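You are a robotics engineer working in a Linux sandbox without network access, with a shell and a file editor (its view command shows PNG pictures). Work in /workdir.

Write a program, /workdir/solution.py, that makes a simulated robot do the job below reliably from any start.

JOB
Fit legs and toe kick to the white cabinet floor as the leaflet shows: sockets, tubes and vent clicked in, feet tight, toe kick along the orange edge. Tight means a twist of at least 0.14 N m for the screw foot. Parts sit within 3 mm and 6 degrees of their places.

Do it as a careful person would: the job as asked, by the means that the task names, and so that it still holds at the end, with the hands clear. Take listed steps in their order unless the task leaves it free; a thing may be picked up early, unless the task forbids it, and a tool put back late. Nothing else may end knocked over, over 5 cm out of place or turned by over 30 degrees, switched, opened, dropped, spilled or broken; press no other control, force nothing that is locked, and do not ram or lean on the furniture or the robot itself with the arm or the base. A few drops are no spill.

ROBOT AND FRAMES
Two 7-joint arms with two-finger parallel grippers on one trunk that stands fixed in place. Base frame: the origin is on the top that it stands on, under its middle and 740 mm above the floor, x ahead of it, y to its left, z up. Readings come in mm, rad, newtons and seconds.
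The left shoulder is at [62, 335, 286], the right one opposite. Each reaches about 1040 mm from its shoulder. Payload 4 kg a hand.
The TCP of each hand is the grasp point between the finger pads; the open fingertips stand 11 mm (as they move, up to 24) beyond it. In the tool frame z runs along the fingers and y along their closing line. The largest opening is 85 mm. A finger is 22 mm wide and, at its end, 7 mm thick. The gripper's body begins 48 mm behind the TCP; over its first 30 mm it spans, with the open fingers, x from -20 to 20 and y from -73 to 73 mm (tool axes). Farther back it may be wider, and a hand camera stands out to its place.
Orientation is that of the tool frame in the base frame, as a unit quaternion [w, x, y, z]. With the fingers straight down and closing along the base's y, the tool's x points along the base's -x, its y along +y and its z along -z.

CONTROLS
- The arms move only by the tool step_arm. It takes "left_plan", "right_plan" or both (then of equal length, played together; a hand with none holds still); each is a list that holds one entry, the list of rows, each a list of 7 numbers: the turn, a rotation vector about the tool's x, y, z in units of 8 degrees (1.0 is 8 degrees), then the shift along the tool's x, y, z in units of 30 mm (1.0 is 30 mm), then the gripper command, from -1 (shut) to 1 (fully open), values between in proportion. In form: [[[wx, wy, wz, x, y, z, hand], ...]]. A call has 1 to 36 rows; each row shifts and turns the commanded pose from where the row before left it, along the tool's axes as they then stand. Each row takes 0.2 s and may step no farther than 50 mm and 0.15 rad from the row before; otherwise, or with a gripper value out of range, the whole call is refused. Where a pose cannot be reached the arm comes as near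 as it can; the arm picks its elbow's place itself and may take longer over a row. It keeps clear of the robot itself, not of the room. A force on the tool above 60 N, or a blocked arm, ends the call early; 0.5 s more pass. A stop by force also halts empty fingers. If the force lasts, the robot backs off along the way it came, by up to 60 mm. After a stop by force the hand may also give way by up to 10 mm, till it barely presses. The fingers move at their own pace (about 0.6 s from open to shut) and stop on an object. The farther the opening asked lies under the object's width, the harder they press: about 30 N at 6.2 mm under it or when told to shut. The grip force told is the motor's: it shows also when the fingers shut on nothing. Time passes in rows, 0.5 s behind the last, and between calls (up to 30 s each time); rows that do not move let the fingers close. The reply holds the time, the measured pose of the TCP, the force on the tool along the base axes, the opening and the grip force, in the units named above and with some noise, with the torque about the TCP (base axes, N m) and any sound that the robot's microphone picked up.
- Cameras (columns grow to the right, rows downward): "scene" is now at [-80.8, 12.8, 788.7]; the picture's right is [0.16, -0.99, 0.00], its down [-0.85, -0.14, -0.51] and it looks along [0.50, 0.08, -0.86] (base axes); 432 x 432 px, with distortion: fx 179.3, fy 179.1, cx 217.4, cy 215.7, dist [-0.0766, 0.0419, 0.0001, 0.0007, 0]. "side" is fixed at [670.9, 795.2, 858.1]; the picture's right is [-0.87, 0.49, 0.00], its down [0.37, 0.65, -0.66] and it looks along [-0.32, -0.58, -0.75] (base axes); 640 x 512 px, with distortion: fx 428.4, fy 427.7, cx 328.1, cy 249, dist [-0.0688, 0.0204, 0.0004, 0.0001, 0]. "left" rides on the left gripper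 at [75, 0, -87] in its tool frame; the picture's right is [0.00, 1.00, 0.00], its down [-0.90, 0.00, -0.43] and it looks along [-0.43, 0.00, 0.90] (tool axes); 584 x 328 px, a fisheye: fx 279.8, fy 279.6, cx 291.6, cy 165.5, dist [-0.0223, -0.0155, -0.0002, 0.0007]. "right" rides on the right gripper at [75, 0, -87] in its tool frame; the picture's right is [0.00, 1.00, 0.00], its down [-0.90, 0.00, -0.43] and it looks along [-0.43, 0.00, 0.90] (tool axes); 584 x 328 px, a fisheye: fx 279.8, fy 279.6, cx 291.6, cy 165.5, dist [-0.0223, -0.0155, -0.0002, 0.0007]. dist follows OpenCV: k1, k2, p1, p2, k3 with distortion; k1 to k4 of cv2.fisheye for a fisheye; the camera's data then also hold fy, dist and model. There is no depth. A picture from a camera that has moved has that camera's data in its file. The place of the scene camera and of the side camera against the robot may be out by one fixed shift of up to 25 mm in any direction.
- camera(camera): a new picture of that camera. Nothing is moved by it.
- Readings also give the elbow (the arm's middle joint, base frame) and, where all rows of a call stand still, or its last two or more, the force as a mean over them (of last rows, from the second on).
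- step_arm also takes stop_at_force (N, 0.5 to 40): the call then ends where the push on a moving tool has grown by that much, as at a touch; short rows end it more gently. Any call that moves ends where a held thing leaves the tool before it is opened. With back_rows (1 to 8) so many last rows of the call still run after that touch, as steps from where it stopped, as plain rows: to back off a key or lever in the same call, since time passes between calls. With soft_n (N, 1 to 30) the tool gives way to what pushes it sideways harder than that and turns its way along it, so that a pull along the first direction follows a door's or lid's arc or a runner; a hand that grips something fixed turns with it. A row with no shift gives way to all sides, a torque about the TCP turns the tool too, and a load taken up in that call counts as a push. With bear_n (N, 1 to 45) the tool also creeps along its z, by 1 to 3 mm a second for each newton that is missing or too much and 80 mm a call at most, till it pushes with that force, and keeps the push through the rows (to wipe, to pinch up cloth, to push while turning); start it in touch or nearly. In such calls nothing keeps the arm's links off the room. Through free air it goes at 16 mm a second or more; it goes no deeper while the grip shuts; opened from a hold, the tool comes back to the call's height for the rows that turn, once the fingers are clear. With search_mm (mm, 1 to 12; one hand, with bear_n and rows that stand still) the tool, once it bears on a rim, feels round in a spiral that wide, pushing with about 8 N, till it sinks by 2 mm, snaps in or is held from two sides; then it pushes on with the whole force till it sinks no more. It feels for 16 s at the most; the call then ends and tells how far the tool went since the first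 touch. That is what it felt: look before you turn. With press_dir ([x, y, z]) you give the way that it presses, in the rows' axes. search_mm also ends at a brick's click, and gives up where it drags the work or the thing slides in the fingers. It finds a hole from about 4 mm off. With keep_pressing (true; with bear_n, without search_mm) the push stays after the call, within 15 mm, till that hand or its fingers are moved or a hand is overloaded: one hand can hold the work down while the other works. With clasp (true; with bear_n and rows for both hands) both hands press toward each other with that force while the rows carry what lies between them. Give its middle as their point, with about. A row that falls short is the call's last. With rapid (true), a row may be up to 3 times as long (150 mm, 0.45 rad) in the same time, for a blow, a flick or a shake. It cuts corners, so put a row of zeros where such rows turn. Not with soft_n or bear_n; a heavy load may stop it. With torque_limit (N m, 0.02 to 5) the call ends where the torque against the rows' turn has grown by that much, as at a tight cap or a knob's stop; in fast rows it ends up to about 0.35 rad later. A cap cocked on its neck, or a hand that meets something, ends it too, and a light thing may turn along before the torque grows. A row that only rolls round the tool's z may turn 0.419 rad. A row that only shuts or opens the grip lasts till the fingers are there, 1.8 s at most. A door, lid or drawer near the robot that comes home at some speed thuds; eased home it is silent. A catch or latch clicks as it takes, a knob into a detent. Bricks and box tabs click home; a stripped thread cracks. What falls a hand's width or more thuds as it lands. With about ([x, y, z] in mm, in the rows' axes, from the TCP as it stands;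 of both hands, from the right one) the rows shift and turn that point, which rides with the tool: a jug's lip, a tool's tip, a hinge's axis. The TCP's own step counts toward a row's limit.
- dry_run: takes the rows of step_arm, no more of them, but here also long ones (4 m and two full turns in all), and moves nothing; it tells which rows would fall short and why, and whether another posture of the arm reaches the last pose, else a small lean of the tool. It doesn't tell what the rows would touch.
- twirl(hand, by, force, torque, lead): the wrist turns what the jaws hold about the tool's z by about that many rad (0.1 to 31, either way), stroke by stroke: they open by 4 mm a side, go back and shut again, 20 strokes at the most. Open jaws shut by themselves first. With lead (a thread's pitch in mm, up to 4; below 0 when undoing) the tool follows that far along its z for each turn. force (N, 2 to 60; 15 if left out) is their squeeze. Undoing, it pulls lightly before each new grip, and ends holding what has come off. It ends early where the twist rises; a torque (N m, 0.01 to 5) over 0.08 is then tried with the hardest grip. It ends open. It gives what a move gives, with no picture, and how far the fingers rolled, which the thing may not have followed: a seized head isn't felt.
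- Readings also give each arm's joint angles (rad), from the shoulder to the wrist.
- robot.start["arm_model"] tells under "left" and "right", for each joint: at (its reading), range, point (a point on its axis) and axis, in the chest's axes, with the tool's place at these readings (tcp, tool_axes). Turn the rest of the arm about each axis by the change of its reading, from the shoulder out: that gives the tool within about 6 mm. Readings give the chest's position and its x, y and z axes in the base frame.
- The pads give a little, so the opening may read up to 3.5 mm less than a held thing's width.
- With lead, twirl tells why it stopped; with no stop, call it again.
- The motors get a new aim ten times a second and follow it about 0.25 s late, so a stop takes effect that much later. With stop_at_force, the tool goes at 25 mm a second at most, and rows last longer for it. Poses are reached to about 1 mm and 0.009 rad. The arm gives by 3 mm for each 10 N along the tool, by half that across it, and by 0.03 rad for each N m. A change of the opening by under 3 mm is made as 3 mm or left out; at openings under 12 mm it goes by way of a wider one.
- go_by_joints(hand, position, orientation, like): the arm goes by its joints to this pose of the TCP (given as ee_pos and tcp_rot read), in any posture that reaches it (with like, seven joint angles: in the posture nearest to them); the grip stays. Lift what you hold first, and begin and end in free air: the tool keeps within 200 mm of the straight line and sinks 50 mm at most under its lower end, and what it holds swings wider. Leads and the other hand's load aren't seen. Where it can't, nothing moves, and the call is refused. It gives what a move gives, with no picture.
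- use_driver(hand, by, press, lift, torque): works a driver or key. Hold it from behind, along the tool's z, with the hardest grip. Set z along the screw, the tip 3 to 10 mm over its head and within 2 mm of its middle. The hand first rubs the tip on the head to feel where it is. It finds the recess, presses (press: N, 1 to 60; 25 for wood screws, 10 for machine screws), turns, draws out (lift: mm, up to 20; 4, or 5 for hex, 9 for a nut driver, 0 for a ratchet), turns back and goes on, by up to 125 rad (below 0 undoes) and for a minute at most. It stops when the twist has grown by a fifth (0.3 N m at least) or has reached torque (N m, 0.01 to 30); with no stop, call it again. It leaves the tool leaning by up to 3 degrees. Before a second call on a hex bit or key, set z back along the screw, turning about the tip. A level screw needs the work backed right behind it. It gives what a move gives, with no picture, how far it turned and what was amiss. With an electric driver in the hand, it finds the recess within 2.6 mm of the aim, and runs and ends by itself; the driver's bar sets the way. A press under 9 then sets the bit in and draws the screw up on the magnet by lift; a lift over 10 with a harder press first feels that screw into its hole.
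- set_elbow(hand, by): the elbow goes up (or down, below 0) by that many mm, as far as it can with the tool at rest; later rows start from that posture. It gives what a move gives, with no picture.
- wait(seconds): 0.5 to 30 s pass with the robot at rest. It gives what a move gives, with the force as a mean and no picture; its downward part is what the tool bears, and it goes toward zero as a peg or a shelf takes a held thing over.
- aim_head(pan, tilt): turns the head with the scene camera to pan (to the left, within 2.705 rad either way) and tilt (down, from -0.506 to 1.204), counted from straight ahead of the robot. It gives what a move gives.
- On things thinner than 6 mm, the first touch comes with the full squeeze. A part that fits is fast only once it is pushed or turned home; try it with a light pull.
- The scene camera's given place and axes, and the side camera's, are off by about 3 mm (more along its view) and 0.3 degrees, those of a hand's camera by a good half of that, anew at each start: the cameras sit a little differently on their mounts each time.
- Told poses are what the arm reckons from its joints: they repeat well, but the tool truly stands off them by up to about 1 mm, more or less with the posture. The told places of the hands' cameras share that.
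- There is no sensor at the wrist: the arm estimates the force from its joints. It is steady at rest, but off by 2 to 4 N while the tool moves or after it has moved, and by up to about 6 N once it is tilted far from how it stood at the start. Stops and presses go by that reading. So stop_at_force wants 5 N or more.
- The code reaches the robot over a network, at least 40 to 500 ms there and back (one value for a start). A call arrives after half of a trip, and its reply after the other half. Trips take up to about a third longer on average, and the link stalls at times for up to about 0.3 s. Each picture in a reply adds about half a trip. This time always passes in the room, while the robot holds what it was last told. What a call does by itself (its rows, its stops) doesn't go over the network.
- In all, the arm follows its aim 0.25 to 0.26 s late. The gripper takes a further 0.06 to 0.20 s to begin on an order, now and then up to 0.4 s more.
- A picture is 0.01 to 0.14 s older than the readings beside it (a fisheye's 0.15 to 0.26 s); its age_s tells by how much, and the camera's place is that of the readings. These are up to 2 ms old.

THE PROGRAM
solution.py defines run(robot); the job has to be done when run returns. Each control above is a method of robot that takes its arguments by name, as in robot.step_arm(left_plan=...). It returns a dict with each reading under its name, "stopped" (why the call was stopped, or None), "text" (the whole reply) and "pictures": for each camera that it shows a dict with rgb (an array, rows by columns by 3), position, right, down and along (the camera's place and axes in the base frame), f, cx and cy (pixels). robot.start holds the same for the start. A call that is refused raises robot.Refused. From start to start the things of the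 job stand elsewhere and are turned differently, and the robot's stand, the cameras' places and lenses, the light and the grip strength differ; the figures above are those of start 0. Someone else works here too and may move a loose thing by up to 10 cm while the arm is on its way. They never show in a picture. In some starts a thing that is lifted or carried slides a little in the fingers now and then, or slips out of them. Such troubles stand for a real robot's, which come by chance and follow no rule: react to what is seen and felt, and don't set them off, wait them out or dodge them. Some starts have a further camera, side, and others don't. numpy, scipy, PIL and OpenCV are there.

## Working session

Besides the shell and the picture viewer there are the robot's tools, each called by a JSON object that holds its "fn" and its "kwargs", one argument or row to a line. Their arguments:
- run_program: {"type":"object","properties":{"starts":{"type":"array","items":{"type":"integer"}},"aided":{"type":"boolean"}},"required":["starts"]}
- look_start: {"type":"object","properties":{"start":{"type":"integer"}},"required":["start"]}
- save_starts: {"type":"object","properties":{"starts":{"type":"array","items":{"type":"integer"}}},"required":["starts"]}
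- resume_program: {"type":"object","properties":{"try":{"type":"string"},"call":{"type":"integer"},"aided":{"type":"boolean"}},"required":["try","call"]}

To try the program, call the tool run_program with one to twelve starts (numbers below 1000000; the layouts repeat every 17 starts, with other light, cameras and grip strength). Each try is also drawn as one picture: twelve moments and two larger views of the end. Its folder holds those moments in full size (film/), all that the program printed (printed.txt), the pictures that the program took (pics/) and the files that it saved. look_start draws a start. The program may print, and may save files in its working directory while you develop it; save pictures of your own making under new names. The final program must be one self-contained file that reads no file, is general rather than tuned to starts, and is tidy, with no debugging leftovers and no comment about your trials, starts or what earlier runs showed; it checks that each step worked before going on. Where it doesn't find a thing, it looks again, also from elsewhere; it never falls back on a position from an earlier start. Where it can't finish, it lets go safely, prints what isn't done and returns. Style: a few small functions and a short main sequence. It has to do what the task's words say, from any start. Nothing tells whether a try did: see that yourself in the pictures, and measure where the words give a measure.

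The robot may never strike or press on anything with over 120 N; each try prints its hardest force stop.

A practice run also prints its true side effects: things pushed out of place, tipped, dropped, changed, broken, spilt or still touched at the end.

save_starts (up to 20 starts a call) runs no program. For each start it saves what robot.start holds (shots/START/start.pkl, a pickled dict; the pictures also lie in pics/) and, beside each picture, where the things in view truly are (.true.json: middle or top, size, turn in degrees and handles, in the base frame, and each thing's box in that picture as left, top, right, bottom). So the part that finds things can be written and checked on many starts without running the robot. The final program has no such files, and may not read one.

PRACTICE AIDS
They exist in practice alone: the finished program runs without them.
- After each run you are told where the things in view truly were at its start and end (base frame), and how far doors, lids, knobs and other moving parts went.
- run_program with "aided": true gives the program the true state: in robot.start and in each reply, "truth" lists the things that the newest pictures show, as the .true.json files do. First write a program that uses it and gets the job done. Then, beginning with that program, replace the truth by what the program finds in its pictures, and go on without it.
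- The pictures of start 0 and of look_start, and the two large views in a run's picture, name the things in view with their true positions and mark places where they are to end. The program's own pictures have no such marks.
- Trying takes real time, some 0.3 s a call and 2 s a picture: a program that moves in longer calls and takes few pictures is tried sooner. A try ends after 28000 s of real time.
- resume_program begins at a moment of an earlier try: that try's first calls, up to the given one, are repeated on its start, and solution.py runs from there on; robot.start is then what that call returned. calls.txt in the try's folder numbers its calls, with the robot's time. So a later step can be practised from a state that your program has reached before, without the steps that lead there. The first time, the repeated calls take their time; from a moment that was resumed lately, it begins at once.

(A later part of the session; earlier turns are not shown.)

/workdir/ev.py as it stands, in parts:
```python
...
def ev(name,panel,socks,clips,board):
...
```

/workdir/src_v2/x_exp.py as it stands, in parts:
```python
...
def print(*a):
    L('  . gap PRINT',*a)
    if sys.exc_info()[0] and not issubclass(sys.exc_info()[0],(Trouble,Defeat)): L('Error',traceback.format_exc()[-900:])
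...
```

{"fn": "run_program", "kwargs": {
  "starts": [210,211,212,213,214,215,216,217,218,219],
  "aided": false
}}

```text
start 210: the program ran to its end; ended at 1799 s after 577 calls; force stops 0; side effects: none; picture: runs/037_start210/film.png
truly, at the start (base frame, mm): cabinet floor middle [324.0, 20.0, 9.0], turned -90.0 degrees; toe kick clip middle [457.0, 307.0, 14.0], turned -90.0 degrees; toe kick clip middle [441.0, 491.0, 14.0], turned 177.0 degrees; toe kick board middle [476.0, -267.0, 44.0], turned -89.0 degrees; leg socket middle [246.0, 355.0, 19.0], turned -169.0 degrees; leg tube middle [135.0, -80.0, 15.0], turned -179.0 degrees; screw foot middle [304.0, -323.0, 22.0], turned 50.0 degrees; leg socket middle [174.0, 442.0, 19.0], turned -110.0 degrees; leg tube middle [428.0, -491.0, 15.0], turned 160.0 degrees; screw foot middle [569.0, -224.0, 22.0], turned -62.0 degrees; leg socket middle [277.0, 270.0, 19.0], turned 94.0 degrees; leg tube middle [127.0, -228.0, 15.0], turned -168.0 degrees; screw foot middle [672.0, -208.0, 22.0], turned -70.0 degrees; leg socket middle [323.0, 364.0, 19.0], turned -86.0 degrees; leg tube middle [58.0, -408.0, 15.0], turned 6.0 degrees; screw foot middle [376.0, -406.0, 22.0], turned -15.0 degrees
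truly, at the end (base frame, mm): cabinet floor middle [320.0, 22.0, 9.0], turned -92.0 degrees; toe kick clip middle [256.0, 150.0, 32.0], turned -92.0 degrees; toe kick clip middle [247.0, -102.0, 32.0], turned -92.0 degrees; toe kick board middle [223.0, 25.0, 66.0], turned -92.0 degrees; leg socket middle [376.0, -105.0, 26.0], turned 178.0 degrees; leg tube middle [258.0, -101.0, 62.0], turned 29.0 degrees; screw foot middle [258.0, -101.0, 93.0], turned 8.0 degrees; leg socket middle [258.0, -101.0, 26.0], turned -92.0 degrees; leg tube middle [384.0, 145.0, 62.0], turned 27.0 degrees; screw foot middle [376.0, -104.0, 93.0], turned -18.0 degrees; leg socket middle [266.0, 149.0, 26.0], turned 88.0 degrees; leg tube middle [376.0, -104.0, 62.0], turned 88.0 degrees; screw foot middle [384.0, 145.0, 93.0], turned -72.0 degrees; leg socket middle [384.0, 145.0, 26.0], turned -92.0 degrees; leg tube middle [266.0, 148.0, 62.0], turned -122.0 degrees; screw foot middle [265.0, 148.0, 93.0], turned 60.0 degrees
Trying again: the arm stopped on its way: stopped (left hand): the held thing left the tool; the commanded pose is now the measured one.
All parts are fitted.

start 211: the program ran to its end; ended at 1521 s after 499 calls; force stops 0; side effects: none; picture: runs/037_start211/film.png
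truly, at the start (base frame, mm): cabinet floor middle [340.0, 110.0, 9.0], turned -89.0 degrees; toe kick clip middle [404.0, 354.0, 14.0], turned 69.0 degrees; toe kick clip middle [445.0, 478.0, 14.0], turned -59.0 degrees; toe kick board middle [515.0, -170.0, 50.0], turned -90.0 degrees; leg socket middle [145.0, 215.0, 19.0], turned -178.0 degrees; leg tube middle [234.0, -349.0, 15.0], turned 107.0 degrees; screw foot middle [139.0, -119.0, 22.0], turned -176.0 degrees; leg socket middle [266.0, 396.0, 19.0], turned -132.0 degrees; leg tube middle [299.0, -162.0, 15.0], turned 102.0 degrees; screw foot middle [133.0, -23.0, 22.0], turned 23.0 degrees; leg socket middle [524.0, 586.0, 19.0], turned -81.0 degrees; leg tube middle [131.0, 60.0, 15.0], turned -156.0 degrees; screw foot middle [223.0, -215.0, 22.0], turned 133.0 degrees; leg socket middle [97.0, 422.0, 19.0], turned 99.0 degrees; leg tube middle [327.0, -336.0, 15.0], turned 66.0 degrees; screw foot middle [421.0, -313.0, 22.0], turned 82.0 degrees
truly, at the end (base frame, mm): cabinet floor middle [338.0, 112.0, 9.0], turned -90.0 degrees; toe kick clip middle [271.0, -14.0, 32.0], turned -90.0 degrees; toe kick clip middle [269.0, 235.0, 32.0], turned -89.0 degrees; toe kick board middle [242.0, 110.0, 66.0], turned -90.0 degrees; leg socket middle [279.0, 236.0, 26.0], turned -180.0 degrees; leg tube middle [396.0, 237.0, 62.0], turned 75.0 degrees; screw foot middle [396.0, 238.0, 93.0], turned -128.0 degrees; leg socket middle [280.0, -14.0, 26.0], turned -180.0 degrees; leg tube middle [279.0, 236.0, 62.0], turned 59.0 degrees; screw foot middle [279.0, 236.0, 93.0], turned 87.0 degrees; leg socket middle [396.0, 237.0, 26.0], turned -90.0 degrees; leg tube middle [281.0, -14.0, 62.0],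 turned 151.0 degrees; screw foot middle [281.0, -14.0, 93.0], turned 136.0 degrees; leg socket middle [398.0, -13.0, 26.0], turned -90.0 degrees; leg tube middle [398.0, -13.0, 62.0], turned -120.0 degrees; screw foot middle [398.0, -14.0, 93.0], turned 160.0 degrees
Trying again: the arm stopped on its way: stopped (right hand): the held thing left the tool; the commanded pose is now the measured one.
Trying again: the toe kick has slipped out.
All parts are fitted.

start 212: the program ran to its end; ended at 1502 s after 510 calls; force stops 0; side effects: none; picture: runs/037_start212/film.png
truly, at the start (base frame, mm): cabinet floor middle [322.0, -75.0, 9.0], turned -90.0 degrees; toe kick clip middle [85.0, 134.0, 14.0], turned -170.0 degrees; toe kick clip middle [531.0, 296.0, 14.0], turned 7.0 degrees; toe kick board middle [515.0, -370.0, 50.0], turned -90.0 degrees; leg socket middle [390.0, 178.0, 19.0], turned 167.0 degrees; leg tube middle [78.0, -439.0, 15.0], turned -126.0 degrees; screw foot middle [367.0, -347.0, 22.0], turned -90.0 degrees; leg socket middle [290.0, 174.0, 19.0], turned 102.0 degrees; leg tube middle [169.0, -489.0, 15.0], turned -89.0 degrees; screw foot middle [386.0, -557.0, 22.0], turned 19.0 degrees; leg socket middle [159.0, -104.0, 19.0], turned 98.0 degrees; leg tube middle [148.0, -316.0, 15.0], turned 113.0 degrees; screw foot middle [274.0, -512.0, 22.0], turned -95.0 degrees; leg socket middle [332.0, 305.0, 19.0], turned -49.0 degrees; leg tube middle [261.0, -385.0, 15.0], turned 63.0 degrees; screw foot middle [571.0, -250.0, 22.0], turned -37.0 degrees
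truly, at the end (base frame, mm): cabinet floor middle [322.0, -68.0, 9.0], turned -87.0 degrees; toe kick clip middle [262.0, -196.0, 32.0], turned -87.0 degrees; toe kick clip middle [248.0, 52.0, 32.0], turned -87.0 degrees; toe kick board middle [226.0, -73.0, 66.0], turned -87.0 degrees; leg socket middle [272.0, -196.0, 26.0], turned -177.0 degrees; leg tube middle [272.0, -196.0, 62.0], turned -27.0 degrees; screw foot middle [257.0, 53.0, 93.0], turned 5.0 degrees; leg socket middle [375.0, 60.0, 26.0], turned 93.0 degrees; leg tube middle [374.0, 60.0, 62.0], turned -42.0 degrees; screw foot middle [389.0, -190.0, 93.0], turned 129.0 degrees; leg socket middle [257.0, 53.0, 26.0], turned 93.0 degrees; leg tube middle [257.0, 53.0, 62.0], turned -88.0 degrees; screw foot middle [374.0, 60.0, 93.0], turned 1.0 degrees; leg socket middle [389.0, -190.0, 26.0], turned -177.0 degrees; leg tube middle [389.0, -190.0, 62.0], turned 94.0 degrees; screw foot middle [273.0, -196.0, 94.0], turned 12.0 degrees
All parts are fitted.

start 213: the program ran to its end; ended at 1410 s after 479 calls; force stops 0; side effects: none; picture: runs/037_start213/film.png
truly, at the start (base frame, mm): cabinet floor middle [333.0, 155.0, 9.0], turned -87.0 degrees; toe kick clip middle [423.0, 410.0, 14.0], turned -82.0 degrees; toe kick clip middle [507.0, 539.0, 14.0], turned 170.0 degrees; toe kick board middle [515.0, -170.0, 50.0], turned -90.0 degrees; leg socket middle [143.0, 324.0, 19.0], turned -179.0 degrees; leg tube middle [302.0, -236.0, 15.0], turned -50.0 degrees; screw foot middle [160.0, -24.0, 22.0], turned -68.0 degrees; leg socket middle [323.0, 461.0, 19.0], turned 60.0 degrees; leg tube middle [185.0, -260.0, 15.0], turned 36.0 degrees; screw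 foot middle [419.0, -326.0, 22.0], turned 85.0 degrees; leg socket middle [126.0, 431.0, 19.0], turned -3.0 degrees; leg tube middle [219.0, -390.0, 15.0], turned -73.0 degrees; screw foot middle [298.0, -137.0, 22.0], turned 115.0 degrees; leg socket middle [236.0, 435.0, 19.0], turned 25.0 degrees; leg tube middle [74.0, -95.0, 15.0], turned 68.0 degrees; screw foot middle [592.0, -172.0, 22.0], turned 16.0 degrees
truly, at the end (base frame, mm): cabinet floor middle [331.0, 155.0, 9.0], turned -89.0 degrees; toe kick clip middle [265.0, 29.0, 32.0], turned -89.0 degrees; toe kick clip middle [262.0, 279.0, 32.0], turned -89.0 degrees; toe kick board middle [235.0, 154.0, 66.0], turned -89.0 degrees; leg socket middle [271.0, 279.0, 26.0], turned -179.0 degrees; leg tube middle [275.0, 30.0, 62.0], turned -104.0 degrees; screw foot middle [275.0, 30.0, 93.0], turned -48.0 degrees; leg socket middle [389.0, 281.0, 26.0], turned 1.0 degrees; leg tube middle [393.0, 31.0, 62.0], turned -134.0 degrees; screw foot middle [271.0, 279.0, 93.0], turned 177.0 degrees; leg socket middle [275.0, 30.0, 26.0], turned -89.0 degrees; leg tube middle [388.0, 281.0, 62.0], turned -89.0 degrees; screw foot middle [393.0, 31.0, 93.0], turned 150.0 degrees; leg socket middle [393.0, 31.0, 26.0], turned 1.0 degrees; leg tube middle [271.0, 279.0, 62.0], turned -104.0 degrees; screw foot middle [388.0, 281.0, 93.0], turned 5.0 degrees
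All parts are fitted.

start 214: the program ran to its end; ended at 1599 s after 507 calls; force stops 0; side effects: none; picture: runs/037_start214/film.png
truly, at the start (base frame, mm): cabinet floor middle [315.0, 148.0, 9.0], turned -88.0 degrees; toe kick clip middle [412.0, 442.0, 14.0], turned 21.0 degrees; toe kick clip middle [590.0, 514.0, 14.0], turned -124.0 degrees; toe kick board middle [478.0, -193.0, 44.0], turned -87.0 degrees; leg socket middle [152.0, 394.0, 19.0], turned -86.0 degrees; leg tube middle [319.0, -302.0, 15.0], turned 158.0 degrees; screw foot middle [280.0, -420.0, 22.0], turned -9.0 degrees; leg socket middle [97.0, 212.0, 19.0], turned -139.0 degrees; leg tube middle [159.0, -222.0, 15.0], turned 120.0 degrees; screw foot middle [179.0, -124.0, 22.0], turned 61.0 degrees; leg socket middle [281.0, 386.0, 19.0], turned 24.0 degrees; leg tube middle [593.0, -182.0, 15.0], turned -60.0 degrees; screw foot middle [402.0, -288.0, 22.0], turned -161.0 degrees; leg socket middle [225.0, 467.0, 19.0], turned 104.0 degrees; leg tube middle [269.0, -146.0, 15.0], turned -131.0 degrees; screw foot middle [566.0, -97.0, 22.0], turned -83.0 degrees
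truly, at the end (base frame, mm): cabinet floor middle [315.0, 149.0, 9.0], turned -89.0 degrees; toe kick clip middle [250.0, 21.0, 32.0], turned -88.0 degrees; toe kick clip middle [243.0, 272.0, 32.0], turned -89.0 degrees; toe kick board middle [218.0, 147.0, 66.0], turned -89.0 degrees; leg socket middle [260.0, 22.0, 26.0], turned -89.0 degrees; leg tube middle [371.0, 276.0, 62.0], turned 31.0 degrees; screw foot middle [253.0, 273.0, 93.0], turned 158.0 degrees; leg socket middle [254.0, 272.0, 26.0], turned -179.0 degrees; screw foot middle [260.0, 23.0, 93.0], turned 94.0 degrees; leg socket middle [372.0, 276.0, 26.0], turned 1.0 degrees; leg tube middle [378.0, 26.0, 62.0], turned 121.0 degrees; screw foot middle [371.0, 276.0, 93.0], turned -38.0 degrees; leg socket middle [378.0, 26.0, 26.0], turned 1.0 degrees; leg tube middle [260.0, 22.0, 62.0], turned -103.0 degrees; screw foot middle [378.0, 26.0, 93.0], turned -31.0 degrees; air vent middle [218.0, 147.0, 91.0], turned -89.0 degrees
Trying again: the fingers did not get hold of the clip.
All parts are fitted.

start 215: the program ran to its end; ended at 1876 s after 574 calls; force stops 0; side effects: none; picture: runs/037_start215/film.png
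truly, at the start (base frame, mm): cabinet floor middle [324.0, 120.0, 9.0], turned -90.0 degrees; toe kick clip middle [427.0, 355.0, 14.0], turned -93.0 degrees; toe kick clip middle [546.0, 509.0, 14.0], turned -36.0 degrees; toe kick board middle [515.0, -170.0, 50.0], turned -90.0 degrees; leg socket middle [126.0, 490.0, 19.0], turned 73.0 degrees; leg tube middle [296.0, -254.0, 15.0], turned -26.0 degrees; screw foot middle [80.0, -186.0, 22.0], turned 5.0 degrees; leg socket middle [227.0, 382.0, 19.0], turned -144.0 degrees; leg tube middle [438.0, -308.0, 15.0], turned 36.0 degrees; screw foot middle [685.0, -108.0, 22.0], turned 8.0 degrees; leg socket middle [136.0, 206.0, 19.0], turned 148.0 degrees; leg tube middle [157.0, -359.0, 15.0], turned -97.0 degrees; screw foot middle [591.0, -162.0, 22.0], turned 128.0 degrees; leg socket middle [336.0, 406.0, 19.0], turned -17.0 degrees; leg tube middle [128.0, -48.0, 15.0], turned -91.0 degrees; screw foot middle [346.0, -355.0, 22.0], turned 146.0 degrees
truly, at the end (base frame, mm): cabinet floor middle [326.0, 127.0, 9.0], turned -92.0 degrees; toe kick clip middle [261.0, 255.0, 32.0], turned -92.0 degrees; toe kick clip middle [254.0, 4.0, 32.0], turned -92.0 degrees; toe kick board middle [229.0, 131.0, 66.0], turned 88.0 degrees; leg socket middle [264.0, 4.0, 26.0], turned -2.0 degrees; leg tube middle [389.0, 250.0, 62.0], turned -107.0 degrees; screw foot middle [271.0, 254.0, 93.0], turned 51.0 degrees; leg socket middle [271.0, 254.0, 26.0], turned 178.0 degrees; leg tube middle [264.0, 4.0, 62.0], turned 134.0 degrees; screw foot middle [388.0, 250.0, 93.0], turned 83.0 degrees; leg socket middle [382.0, 1.0, 26.0], turned 88.0 degrees; leg tube middle [271.0, 254.0, 62.0], turned -92.0 degrees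; screw foot middle [382.0, 1.0, 93.0], turned 144.0 degrees; leg socket middle [389.0, 250.0, 26.0], turned -2.0 degrees; leg tube middle [382.0, 1.0, 62.0], turned 75.0 degrees; screw foot middle [264.0, 4.0, 93.0], turned -93.0 degrees
Trying again: the vent did not click.
All parts are fitted.

start 216: the program ran to its end; ended at 1537 s after 452 calls; force stops 0; side effects: none; picture: runs/037_start216/film.png
truly, at the start (base frame, mm): cabinet floor middle [237.0, 15.0, 9.0], turned -96.0 degrees; toe kick clip middle [442.0, 293.0, 14.0], turned -88.0 degrees; toe kick clip middle [347.0, 312.0, 14.0], turned -7.0 degrees; toe kick board middle [515.0, -270.0, 50.0], turned -90.0 degrees; leg socket middle [253.0, 384.0, 19.0], turned -165.0 degrees; leg tube middle [662.0, -240.0, 15.0], turned -137.0 degrees; screw foot middle [193.0, -238.0, 22.0], turned -173.0 degrees; leg socket middle [215.0, 266.0, 19.0], turned 153.0 degrees; leg tube middle [604.0, -128.0, 15.0], turned -65.0 degrees; screw foot middle [432.0, -485.0, 22.0], turned -178.0 degrees; leg socket middle [369.0, 454.0, 19.0], turned 101.0 degrees; leg tube middle [448.0, -148.0, 15.0], turned 140.0 degrees; screw foot middle [433.0, -247.0, 22.0], turned -90.0 degrees; leg socket middle [464.0, 369.0, 19.0], turned -7.0 degrees; leg tube middle [390.0, -396.0, 15.0], turned -103.0 degrees; screw foot middle [278.0, -324.0, 22.0], turned 82.0 degrees
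truly, at the end (base frame, mm): cabinet floor middle [241.0, 12.0, 9.0], turned -91.0 degrees; toe kick clip middle [170.0, -112.0, 32.0], turned -91.0 degrees; toe kick clip middle [176.0, 139.0, 32.0], turned -91.0 degrees; toe kick board middle [145.0, 15.0, 66.0], turned 89.0 degrees; leg socket middle [180.0, -111.0, 26.0], turned 179.0 degrees; leg tube middle [180.0, -111.0, 62.0], turned 105.0 degrees; screw foot middle [186.0, 138.0, 93.0], turned 157.0 degrees; leg socket middle [185.0, 138.0, 26.0], turned 179.0 degrees; leg tube middle [303.0, 136.0, 62.0], turned -31.0 degrees; screw foot middle [303.0, 136.0, 93.0], turned -89.0 degrees; leg socket middle [298.0, -114.0, 26.0], turned 89.0 degrees; leg tube middle [298.0, -114.0, 62.0], turned 43.0 degrees; screw foot middle [298.0, -114.0, 93.0], turned -89.0 degrees; leg socket middle [303.0, 136.0, 26.0], turned -91.0 degrees; leg tube middle [186.0, 138.0, 62.0], turned -76.0 degrees; screw foot middle [181.0, -111.0, 93.0], turned 23.0 degrees
Trying again: the fingers did not get hold of the socket.
All parts are fitted.

start 217: the program ran to its end; ended at 1725 s after 528 calls; force stops 0; side effects: none; picture: runs/037_start217/film.png
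truly, at the start (base frame, mm): cabinet floor middle [274.0, 170.0, 9.0], turned -90.0 degrees; toe kick clip middle [414.0, 416.0, 14.0], turned -97.0 degrees; toe kick clip middle [470.0, 553.0, 14.0], turned -88.0 degrees; toe kick board middle [465.0, -120.0, 50.0], turned -90.0 degrees; leg socket middle [118.0, 437.0, 19.0], turned 156.0 degrees; leg tube middle [435.0, 142.0, 15.0], turned -9.0 degrees; screw foot middle [80.0, 208.0, 22.0], turned -82.0 degrees; leg socket middle [145.0, 550.0, 19.0], turned 48.0 degrees; leg tube middle [120.0, 23.0, 15.0], turned -71.0 degrees; screw foot middle [250.0, -292.0, 22.0], turned -114.0 degrees; leg socket middle [224.0, 519.0, 19.0], turned 89.0 degrees; leg tube middle [208.0, -72.0, 15.0], turned 29.0 degrees; screw foot middle [416.0, -305.0, 22.0], turned 3.0 degrees; leg socket middle [295.0, 399.0, 19.0], turned -61.0 degrees; leg tube middle [-3.0, -128.0, 15.0], turned -166.0 degrees; screw foot middle [383.0, -163.0, 22.0], turned -90.0 degrees
truly, at the end (base frame, mm): cabinet floor middle [273.0, 171.0, 9.0], turned -91.0 degrees; toe kick clip middle [200.0, 47.0, 32.0], turned -92.0 degrees; toe kick clip middle [207.0, 298.0, 32.0], turned -92.0 degrees; toe kick board middle [175.0, 175.0, 66.0], turned -92.0 degrees; leg socket middle [217.0, 298.0, 26.0], turned 89.0 degrees; leg tube middle [336.0, 295.0, 62.0], turned 88.0 degrees; screw foot middle [336.0, 296.0, 93.0], turned -37.0 degrees; leg socket middle [211.0, 48.0, 26.0], turned -91.0 degrees; leg tube middle [211.0, 48.0, 62.0], turned -91.0 degrees; screw foot middle [328.0, 45.0, 93.0], turned -81.0 degrees; leg socket middle [329.0, 45.0, 26.0], turned 89.0 degrees; leg tube middle [329.0, 45.0, 62.0], turned -137.0 degrees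; screw foot middle [217.0, 299.0, 93.0], turned 5.0 degrees; leg socket middle [336.0, 295.0, 26.0], turned -91.0 degrees; leg tube middle [217.0, 298.0, 62.0], turned -90.0 degrees; screw foot middle [211.0, 48.0, 93.0], turned -89.0 degrees
Trying again: the arm stopped on its way: stopped (left hand): the held thing left the tool; the commanded pose is now the measured one.
Trying again: no free way for the arm.
Trying again: no free way for the arm.
Trying again: the fingers did not get hold of the tube.
Trying again: the fingers did not get hold of the tube.
All parts are fitted.

start 218: the program ran to its end; ended at 1466 s after 473 calls; force stops 0; side effects: none; picture: runs/037_start218/film.png
truly, at the start (base frame, mm): cabinet floor middle [324.0, 120.0, 9.0], turned -90.0 degrees; toe kick clip middle [428.0, 369.0, 14.0], turned 2.0 degrees; toe kick clip middle [376.0, 532.0, 14.0], turned 43.0 degrees; toe kick board middle [515.0, -170.0, 50.0], turned -90.0 degrees; leg socket middle [157.0, 122.0, 19.0], turned -73.0 degrees; leg tube middle [160.0, -248.0, 15.0], turned 144.0 degrees; screw foot middle [288.0, -202.0, 22.0], turned -96.0 degrees; leg socket middle [283.0, 373.0, 19.0], turned 106.0 degrees; leg tube middle [170.0, -64.0, 15.0], turned 61.0 degrees; screw foot middle [356.0, -279.0, 22.0], turned 21.0 degrees; leg socket middle [165.0, 350.0, 19.0], turned -17.0 degrees; leg tube middle [101.0, -164.0, 15.0], turned 11.0 degrees; screw foot middle [433.0, -147.0, 22.0], turned -90.0 degrees; leg socket middle [58.0, 165.0, 19.0], turned -95.0 degrees; leg tube middle [342.0, -390.0, 15.0], turned 102.0 degrees; screw foot middle [574.0, -166.0, 22.0], turned -134.0 degrees
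truly, at the end (base frame, mm): cabinet floor middle [327.0, 128.0, 9.0], turned -88.0 degrees; toe kick clip middle [264.0, -1.0, 32.0], turned -87.0 degrees; toe kick clip middle [253.0, 251.0, 32.0], turned -88.0 degrees; toe kick board middle [230.0, 123.0, 66.0], turned -88.0 degrees; leg socket middle [274.0, 0.0, 26.0], turned -88.0 degrees; leg tube middle [274.0, 0.0, 62.0], turned 46.0 degrees; screw foot middle [392.0, 6.0, 93.0], turned -62.0 degrees; leg socket middle [381.0, 255.0, 26.0], turned 92.0 degrees; leg tube middle [263.0, 250.0, 62.0], turned -86.0 degrees; screw foot middle [381.0, 256.0, 93.0], turned 147.0 degrees; leg socket middle [263.0, 250.0, 26.0], turned 2.0 degrees; leg tube middle [392.0, 6.0, 62.0], turned -133.0 degrees; screw foot middle [274.0, 0.0, 93.0], turned -55.0 degrees; leg socket middle [392.0, 5.0, 26.0], turned -178.0 degrees; leg tube middle [381.0, 256.0, 62.0], turned 47.0 degrees; screw foot middle [263.0, 251.0, 93.0], turned -114.0 degrees
Trying again: the fingers did not get hold of the socket.
All parts are fitted.

start 219: the program ran to its end; ended at 1319 s after 429 calls; force stops 0; side effects: none; picture: runs/037_start219/film.png
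truly, at the start (base frame, mm): cabinet floor middle [253.0, -40.0, 9.0], turned -93.0 degrees; toe kick clip middle [168.0, 267.0, 14.0], turned -77.0 degrees; toe kick clip middle [383.0, 348.0, 14.0], turned -79.0 degrees; toe kick board middle [465.0, -320.0, 50.0], turned -90.0 degrees; leg socket middle [32.0, 209.0, 19.0], turned -5.0 degrees; leg tube middle [238.0, -275.0, 15.0], turned 4.0 degrees; screw foot middle [394.0, -421.0, 22.0], turned 44.0 degrees; leg socket middle [538.0, 395.0, 19.0], turned 144.0 degrees; leg tube middle [576.0, -320.0, 15.0], turned -82.0 degrees; screw foot middle [307.0, -419.0, 22.0], turned -174.0 degrees; leg socket middle [271.0, 218.0, 19.0], turned 20.0 degrees; leg tube middle [334.0, -526.0, 15.0], turned -177.0 degrees; screw foot middle [512.0, -364.0, 22.0], turned 95.0 degrees; leg socket middle [375.0, 231.0, 19.0], turned -146.0 degrees; leg tube middle [220.0, -462.0, 15.0], turned -53.0 degrees; screw foot middle [200.0, -348.0, 22.0], turned 17.0 degrees
truly, at the end (base frame, mm): cabinet floor middle [251.0, -40.0, 9.0], turned -93.0 degrees; toe kick clip middle [190.0, 89.0, 32.0], turned -93.0 degrees; toe kick clip middle [176.0, -161.0, 32.0], turned -93.0 degrees; toe kick board middle [155.0, -35.0, 66.0], turned -93.0 degrees; leg socket middle [304.0, -168.0, 26.0], turned 177.0 degrees; leg tube middle [318.0, 81.0, 62.0], turned -49.0 degrees; screw foot middle [200.0, 88.0, 93.0], turned 134.0 degrees; leg socket middle [200.0, 88.0, 26.0], turned 87.0 degrees; leg tube middle [186.0, -161.0, 62.0], turned 116.0 degrees; screw foot middle [304.0, -167.0, 93.0], turned -72.0 degrees; leg socket middle [186.0, -161.0, 26.0], turned -3.0 degrees; leg tube middle [200.0, 88.0, 62.0], turned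 162.0 degrees; screw foot middle [318.0, 80.0, 93.0], turned 109.0 degrees; leg socket middle [318.0, 81.0, 26.0], turned 177.0 degrees; leg tube middle [304.0, -168.0, 62.0], turned -63.0 degrees; screw foot middle [186.0, -161.0, 93.0], turned -30.0 degrees
All parts are fitted.
```

```bash
cd /workdir; cat ev.py ends.py; cat > /tmp/e37.py <<'E'
import sys; sys.path.insert(0,'/workdir')
from ev import *
ev('210',(320,22,-92),((376,-105),(258,-101),(266,149),(384,145)),((256,150),(247,-102)),(223,25))
ev('211',(338,112,-90),((279,236),(280,-14),(396,237),(398,-13)),((271,-14),(269,235)),(242,110))
ev('212',(322,-68,-87),((272,-196),(375,60),(257,53),(389,-190)),((262,-196),(248,52)),(226,-73))
ev('213',(331,155,-89),((271,279),(389,281),(275,30),(393,31)),((265,29),(262,279)),(235,154))
ev('214',(315,149,-89),((260,22),(254,272),(372,276),(378,26)),((250,21),(243,272)),(218,147))
ev('215',(326,127,-92),((264,4),(271,254),(382,1),(389,250)),((261,255),(254,4)),(229,131))
ev('216',(241,12,-91),((180,-111),(185,138),(298,-114),(303,136)),((170,-112),(176,139)),(145,15))
ev('217',(273,171,-91),((217,298),(211,48),(329,45),(336,295)),((200,47),(207,298)),(175,175))
ev('218',(327,128,-88),((274,0),(381,255),(263,250),(392,5)),((264,-1),(253,251)),(230,123))
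ev('219',(251,-40,-93),((304,-168),(200,88),(186,-161),(318,81)),((190,89),(176,-161)),(155,-35))
E
python3 /tmp/e37.py; python3 ends.py 037
```

```text
import numpy as np,sys
def ev(name,panel,socks,clips,board):
    S=np.array(socks,float).reshape(-1,2); c=(S.sum(0)+np.array(panel[:2]))/(len(S)+1); a=np.radians(panel[2]+90)
    if np.cos(a)<0: a+=np.pi
    R=lambda a:np.array([[np.cos(a),-np.sin(a)],[np.sin(a),np.cos(a)]])
    loc=(S-c)@R(a); nom=np.sign(loc)*[59,125]
    a+=np.arctan2((nom[:,0]*loc[:,1]-nom[:,1]*loc[:,0]).sum(),(nom*loc).sum())
    f=lambda p:np.round((np.array(p,float).reshape(-1,2)-c)@R(a),1)
    b=f(board)[0]
    print(name,'yaw %.1f'%np.degrees(a),'sock err %.1f'%abs(f(S)-nom).max(),'clips',f(clips).tolist(),'board',b,'off %.1f'%np.hypot(b[0]+97.6,b[1]))
if __name__=='__main__':
    ev(102,(357,139,-77),(327,4,442,30,273,248,388,274),(318,2,263,245),(262,120))
    ev(103,(266,167,-95),(315,37,198,47,219,296,336,287),(210,297,188,47),(171,176))
    ev(104,(332,-9,-89),(394,-133,276,-136,389,117,271,114),(259,114,264,-136),(233,-12))
    ev(105,(340,-185,-91),(398,-311,283,-59,401,-61,280,-309),(269,-311,273,-60),(243,-185))
    ev(106,(274,171,-90),(333,46,215,46,334,296,217,296),(205,296,205,47),(176,170))
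    ev(107,(323,21,-90),(266,-104,382,146,383,-104,264,145),(253,145,254,-105),(225,21))
    ev(109,(339,111,-92),(284,238,278,-12,403,235,396,-15),(268,-12,274,238),(242,113))
    ev(110,(329,-79,-91),(269,-203,391,45,273,46,388,-205),(257,-204,262,46),(231,-79))
    ev(111,(332,155,-87),(268,277,386,283,280,27,398,33),(268,27,256,276),(233,150))
    ev(112,(314,149,-89),(257,23,254,273,372,275,375,25),(245,23,242,273),(214,149))
    ev(113,(316,117,-96),(272,248,362,-13,389,235,245,-1),(235,0,263,249),(221,128))
import sys,glob,cv2,numpy as np
ims=[]
for d in sorted(glob.glob(f'runs/{sys.argv[1]}*')):
    fs=sorted([f for f in glob.glob(d+'/pics/*.png') if 'left' in f or 'right' in f],key=lambda f:int(f.split('/')[-1].split('_')[0]))
    im=cv2.imread(fs[-1])[40:260,60:524]; im=cv2.resize((255*(im/255)**0.7).astype(np.uint8),None,fx=1.3,fy=1.3,interpolation=cv2.INTER_CUBIC); cv2.putText(im,d[-8:]+' '+fs[-1].split('/')[-1],(5,15),0,0.5,(0,255,255),1); ims.append(im)
while len(ims)%3: ims.append(0*ims[0])
cv2.imwrite('v/a.png',np.vstack([np.hstack(ims[i:i+3]) for i in range(0,len(ims),3)]))
210 yaw -1.9 sock err 0.3 clips [[-68.9, 125.8], [-69.8, -126.3]] board [-97.8  -0.2] off 0.3
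211 yaw 0.4 sock err 0.6 clips [[-68.0, -125.2], [-68.4, 123.8]] board [-96.2  -1. ] off 1.7
212 yaw 3.3 sock err 0.7 clips [[-68.2, -124.1], [-68.0, 124.3]] board [-97.1   0.8] off 0.9
213 yaw 0.9 sock err 0.7 clips [[-68.7, -125.2], [-67.9, 124.9]] board [-96.8   0.3] off 0.9
214 yaw 1.5 sock err 0.5 clips [[-69.1, -126.3], [-69.6, 124.8]] board [-97.8   0.5] off 0.5
215 yaw -1.6 sock err 0.5 clips [[-69.0, 125.9], [-68.9, -125.2]] board [-97.5   1. ] off 1.0
216 yaw -1.2 sock err 0.6 clips [[-68.9, -125.6], [-68.0, 125.4]] board [-96.4   0.8] off 1.4
217 yaw -1.5 sock err 0.6 clips [[-70.0, -126.3], [-69.5, 124.8]] board [-98.3   1.1] off 1.3
218 yaw 2.5 sock err 0.3 clips [[-69.0, -125.7], [-68.9, 126.5]] board [-97.5  -0.3] off 0.3
219 yaw -3.3 sock err 0.5 clips [[-69.0, 125.3], [-68.8, -125.1]] board [-96.9  -0.5] off 0.9
```

View /workdir/v/a.png

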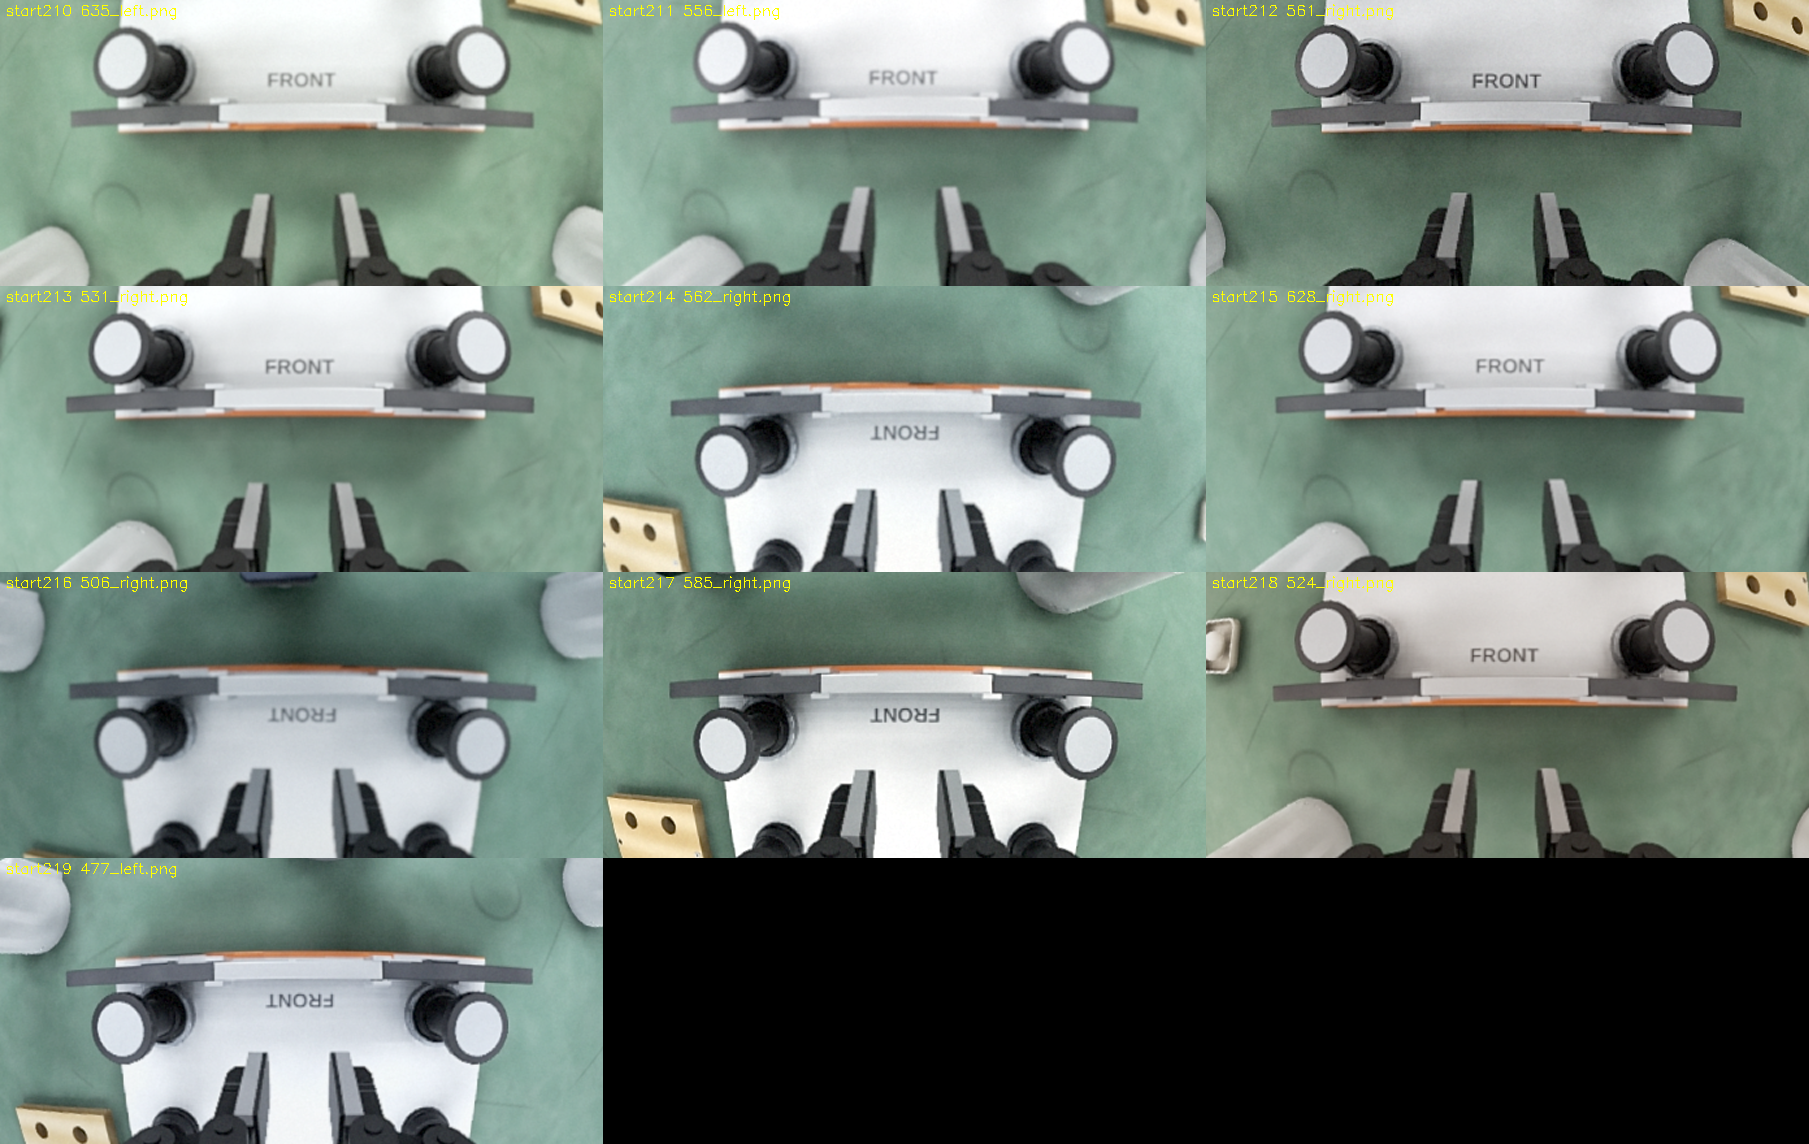

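```bash
cd /workdir; cmp solution.py tidy_v2.py && echo same; sed -n 1,60p solution.py; grep -n -i "start \|starts\|trial\|debug\|open(\|pickle\|truth\|print(" solution.py; python3 - <<'E'
import ast,re
s=open('/workdir/solution.py').read(); t=ast.parse(s)
names=[n.name for n in ast.walk(t) if isinstance(n,(ast.FunctionDef,ast.ClassDef))]+[a.asname or a.name for n in ast.walk(t) if isinstance(n,(ast.Import,ast.ImportFrom)) for a in n.names]
print('unused',[n for n in set(names) if len(re.findall(r'\b'+re.escape(n)+r'\b',s))<2])
E
```

```text
same
"""Fit sockets, clips, tubes, feet, toe kick and vent to the cabinet floor.

Lengths are in mm, poses are 4x4 matrices in the base frame, and angles given to frame() are in degrees.
"""
from collections import namedtuple
from contextlib import suppress
from copy import copy
from dataclasses import dataclass, field
from functools import cached_property, lru_cache, partial
from itertools import product

import cv2
import numpy as np
from numpy.linalg import inv, norm
from scipy.spatial.distance import cdist
from scipy.spatial.transform import Rotation

HANDS = ("left", "right")


class Trouble(Exception):
    """A step did not work out, and may be tried again."""


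class Refusal(Trouble):
    """The robot would not take a call."""


class Defeat(Exception):
    """The job cannot be finished."""


MISHAPS = Trouble, ValueError, cv2.error    # the last two come of a view that shows too little


# ---------------------------------------------------------------- frames

def frame(x=0.0, y=0.0, z=0.0, yaw=0.0, pitch=0.0, roll=0.0):
    pose = np.eye(4)
    pose[:3, :3] = Rotation.from_euler("ZYX", [yaw, pitch, roll], degrees=True).as_matrix()
    pose[:3, 3] = x, y, z
    return pose


def apply(pose, points):
    """Carry points (n, 3) by one pose or by a stack of poses."""
    return points @ pose[..., :3, :3].swapaxes(-1, -2) + pose[..., None, :3, 3]


def shifted(pose, x=0.0, y=0.0, z=0.0):
    moved = pose.copy()
    moved[..., :3, 3] += x, y, z
    return moved


def turn_of(pose):
    return Rotation.from_matrix(pose[..., :3, :3]).as_rotvec()


def unit(vectors):
784:    values = np.zeros(len(spread)) if start is None else np.array(start, float)
787:        span = 6 if stage or start is not None else 40
1034:def footprint(thing, cells, margin):
1315:        table, leaflet = table_and_leaflet(bare | footprint(Thing(PANEL, self.panel), cells, 12))
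1328:            bare |= footprint(thing, cells, 10) & (thing.kind is not BOARD)     # the toe kick's stand stays
1404:            barred |= footprint(thing, search.cells, 6)
1897:                print(f"Trying again: {trouble}.")
1926:        print("All parts are fitted.")
1929:        print(f"Not finished: {defeat}. Not fitted: {', '.join(left) or 'nothing'}.")
unused ['run']
```

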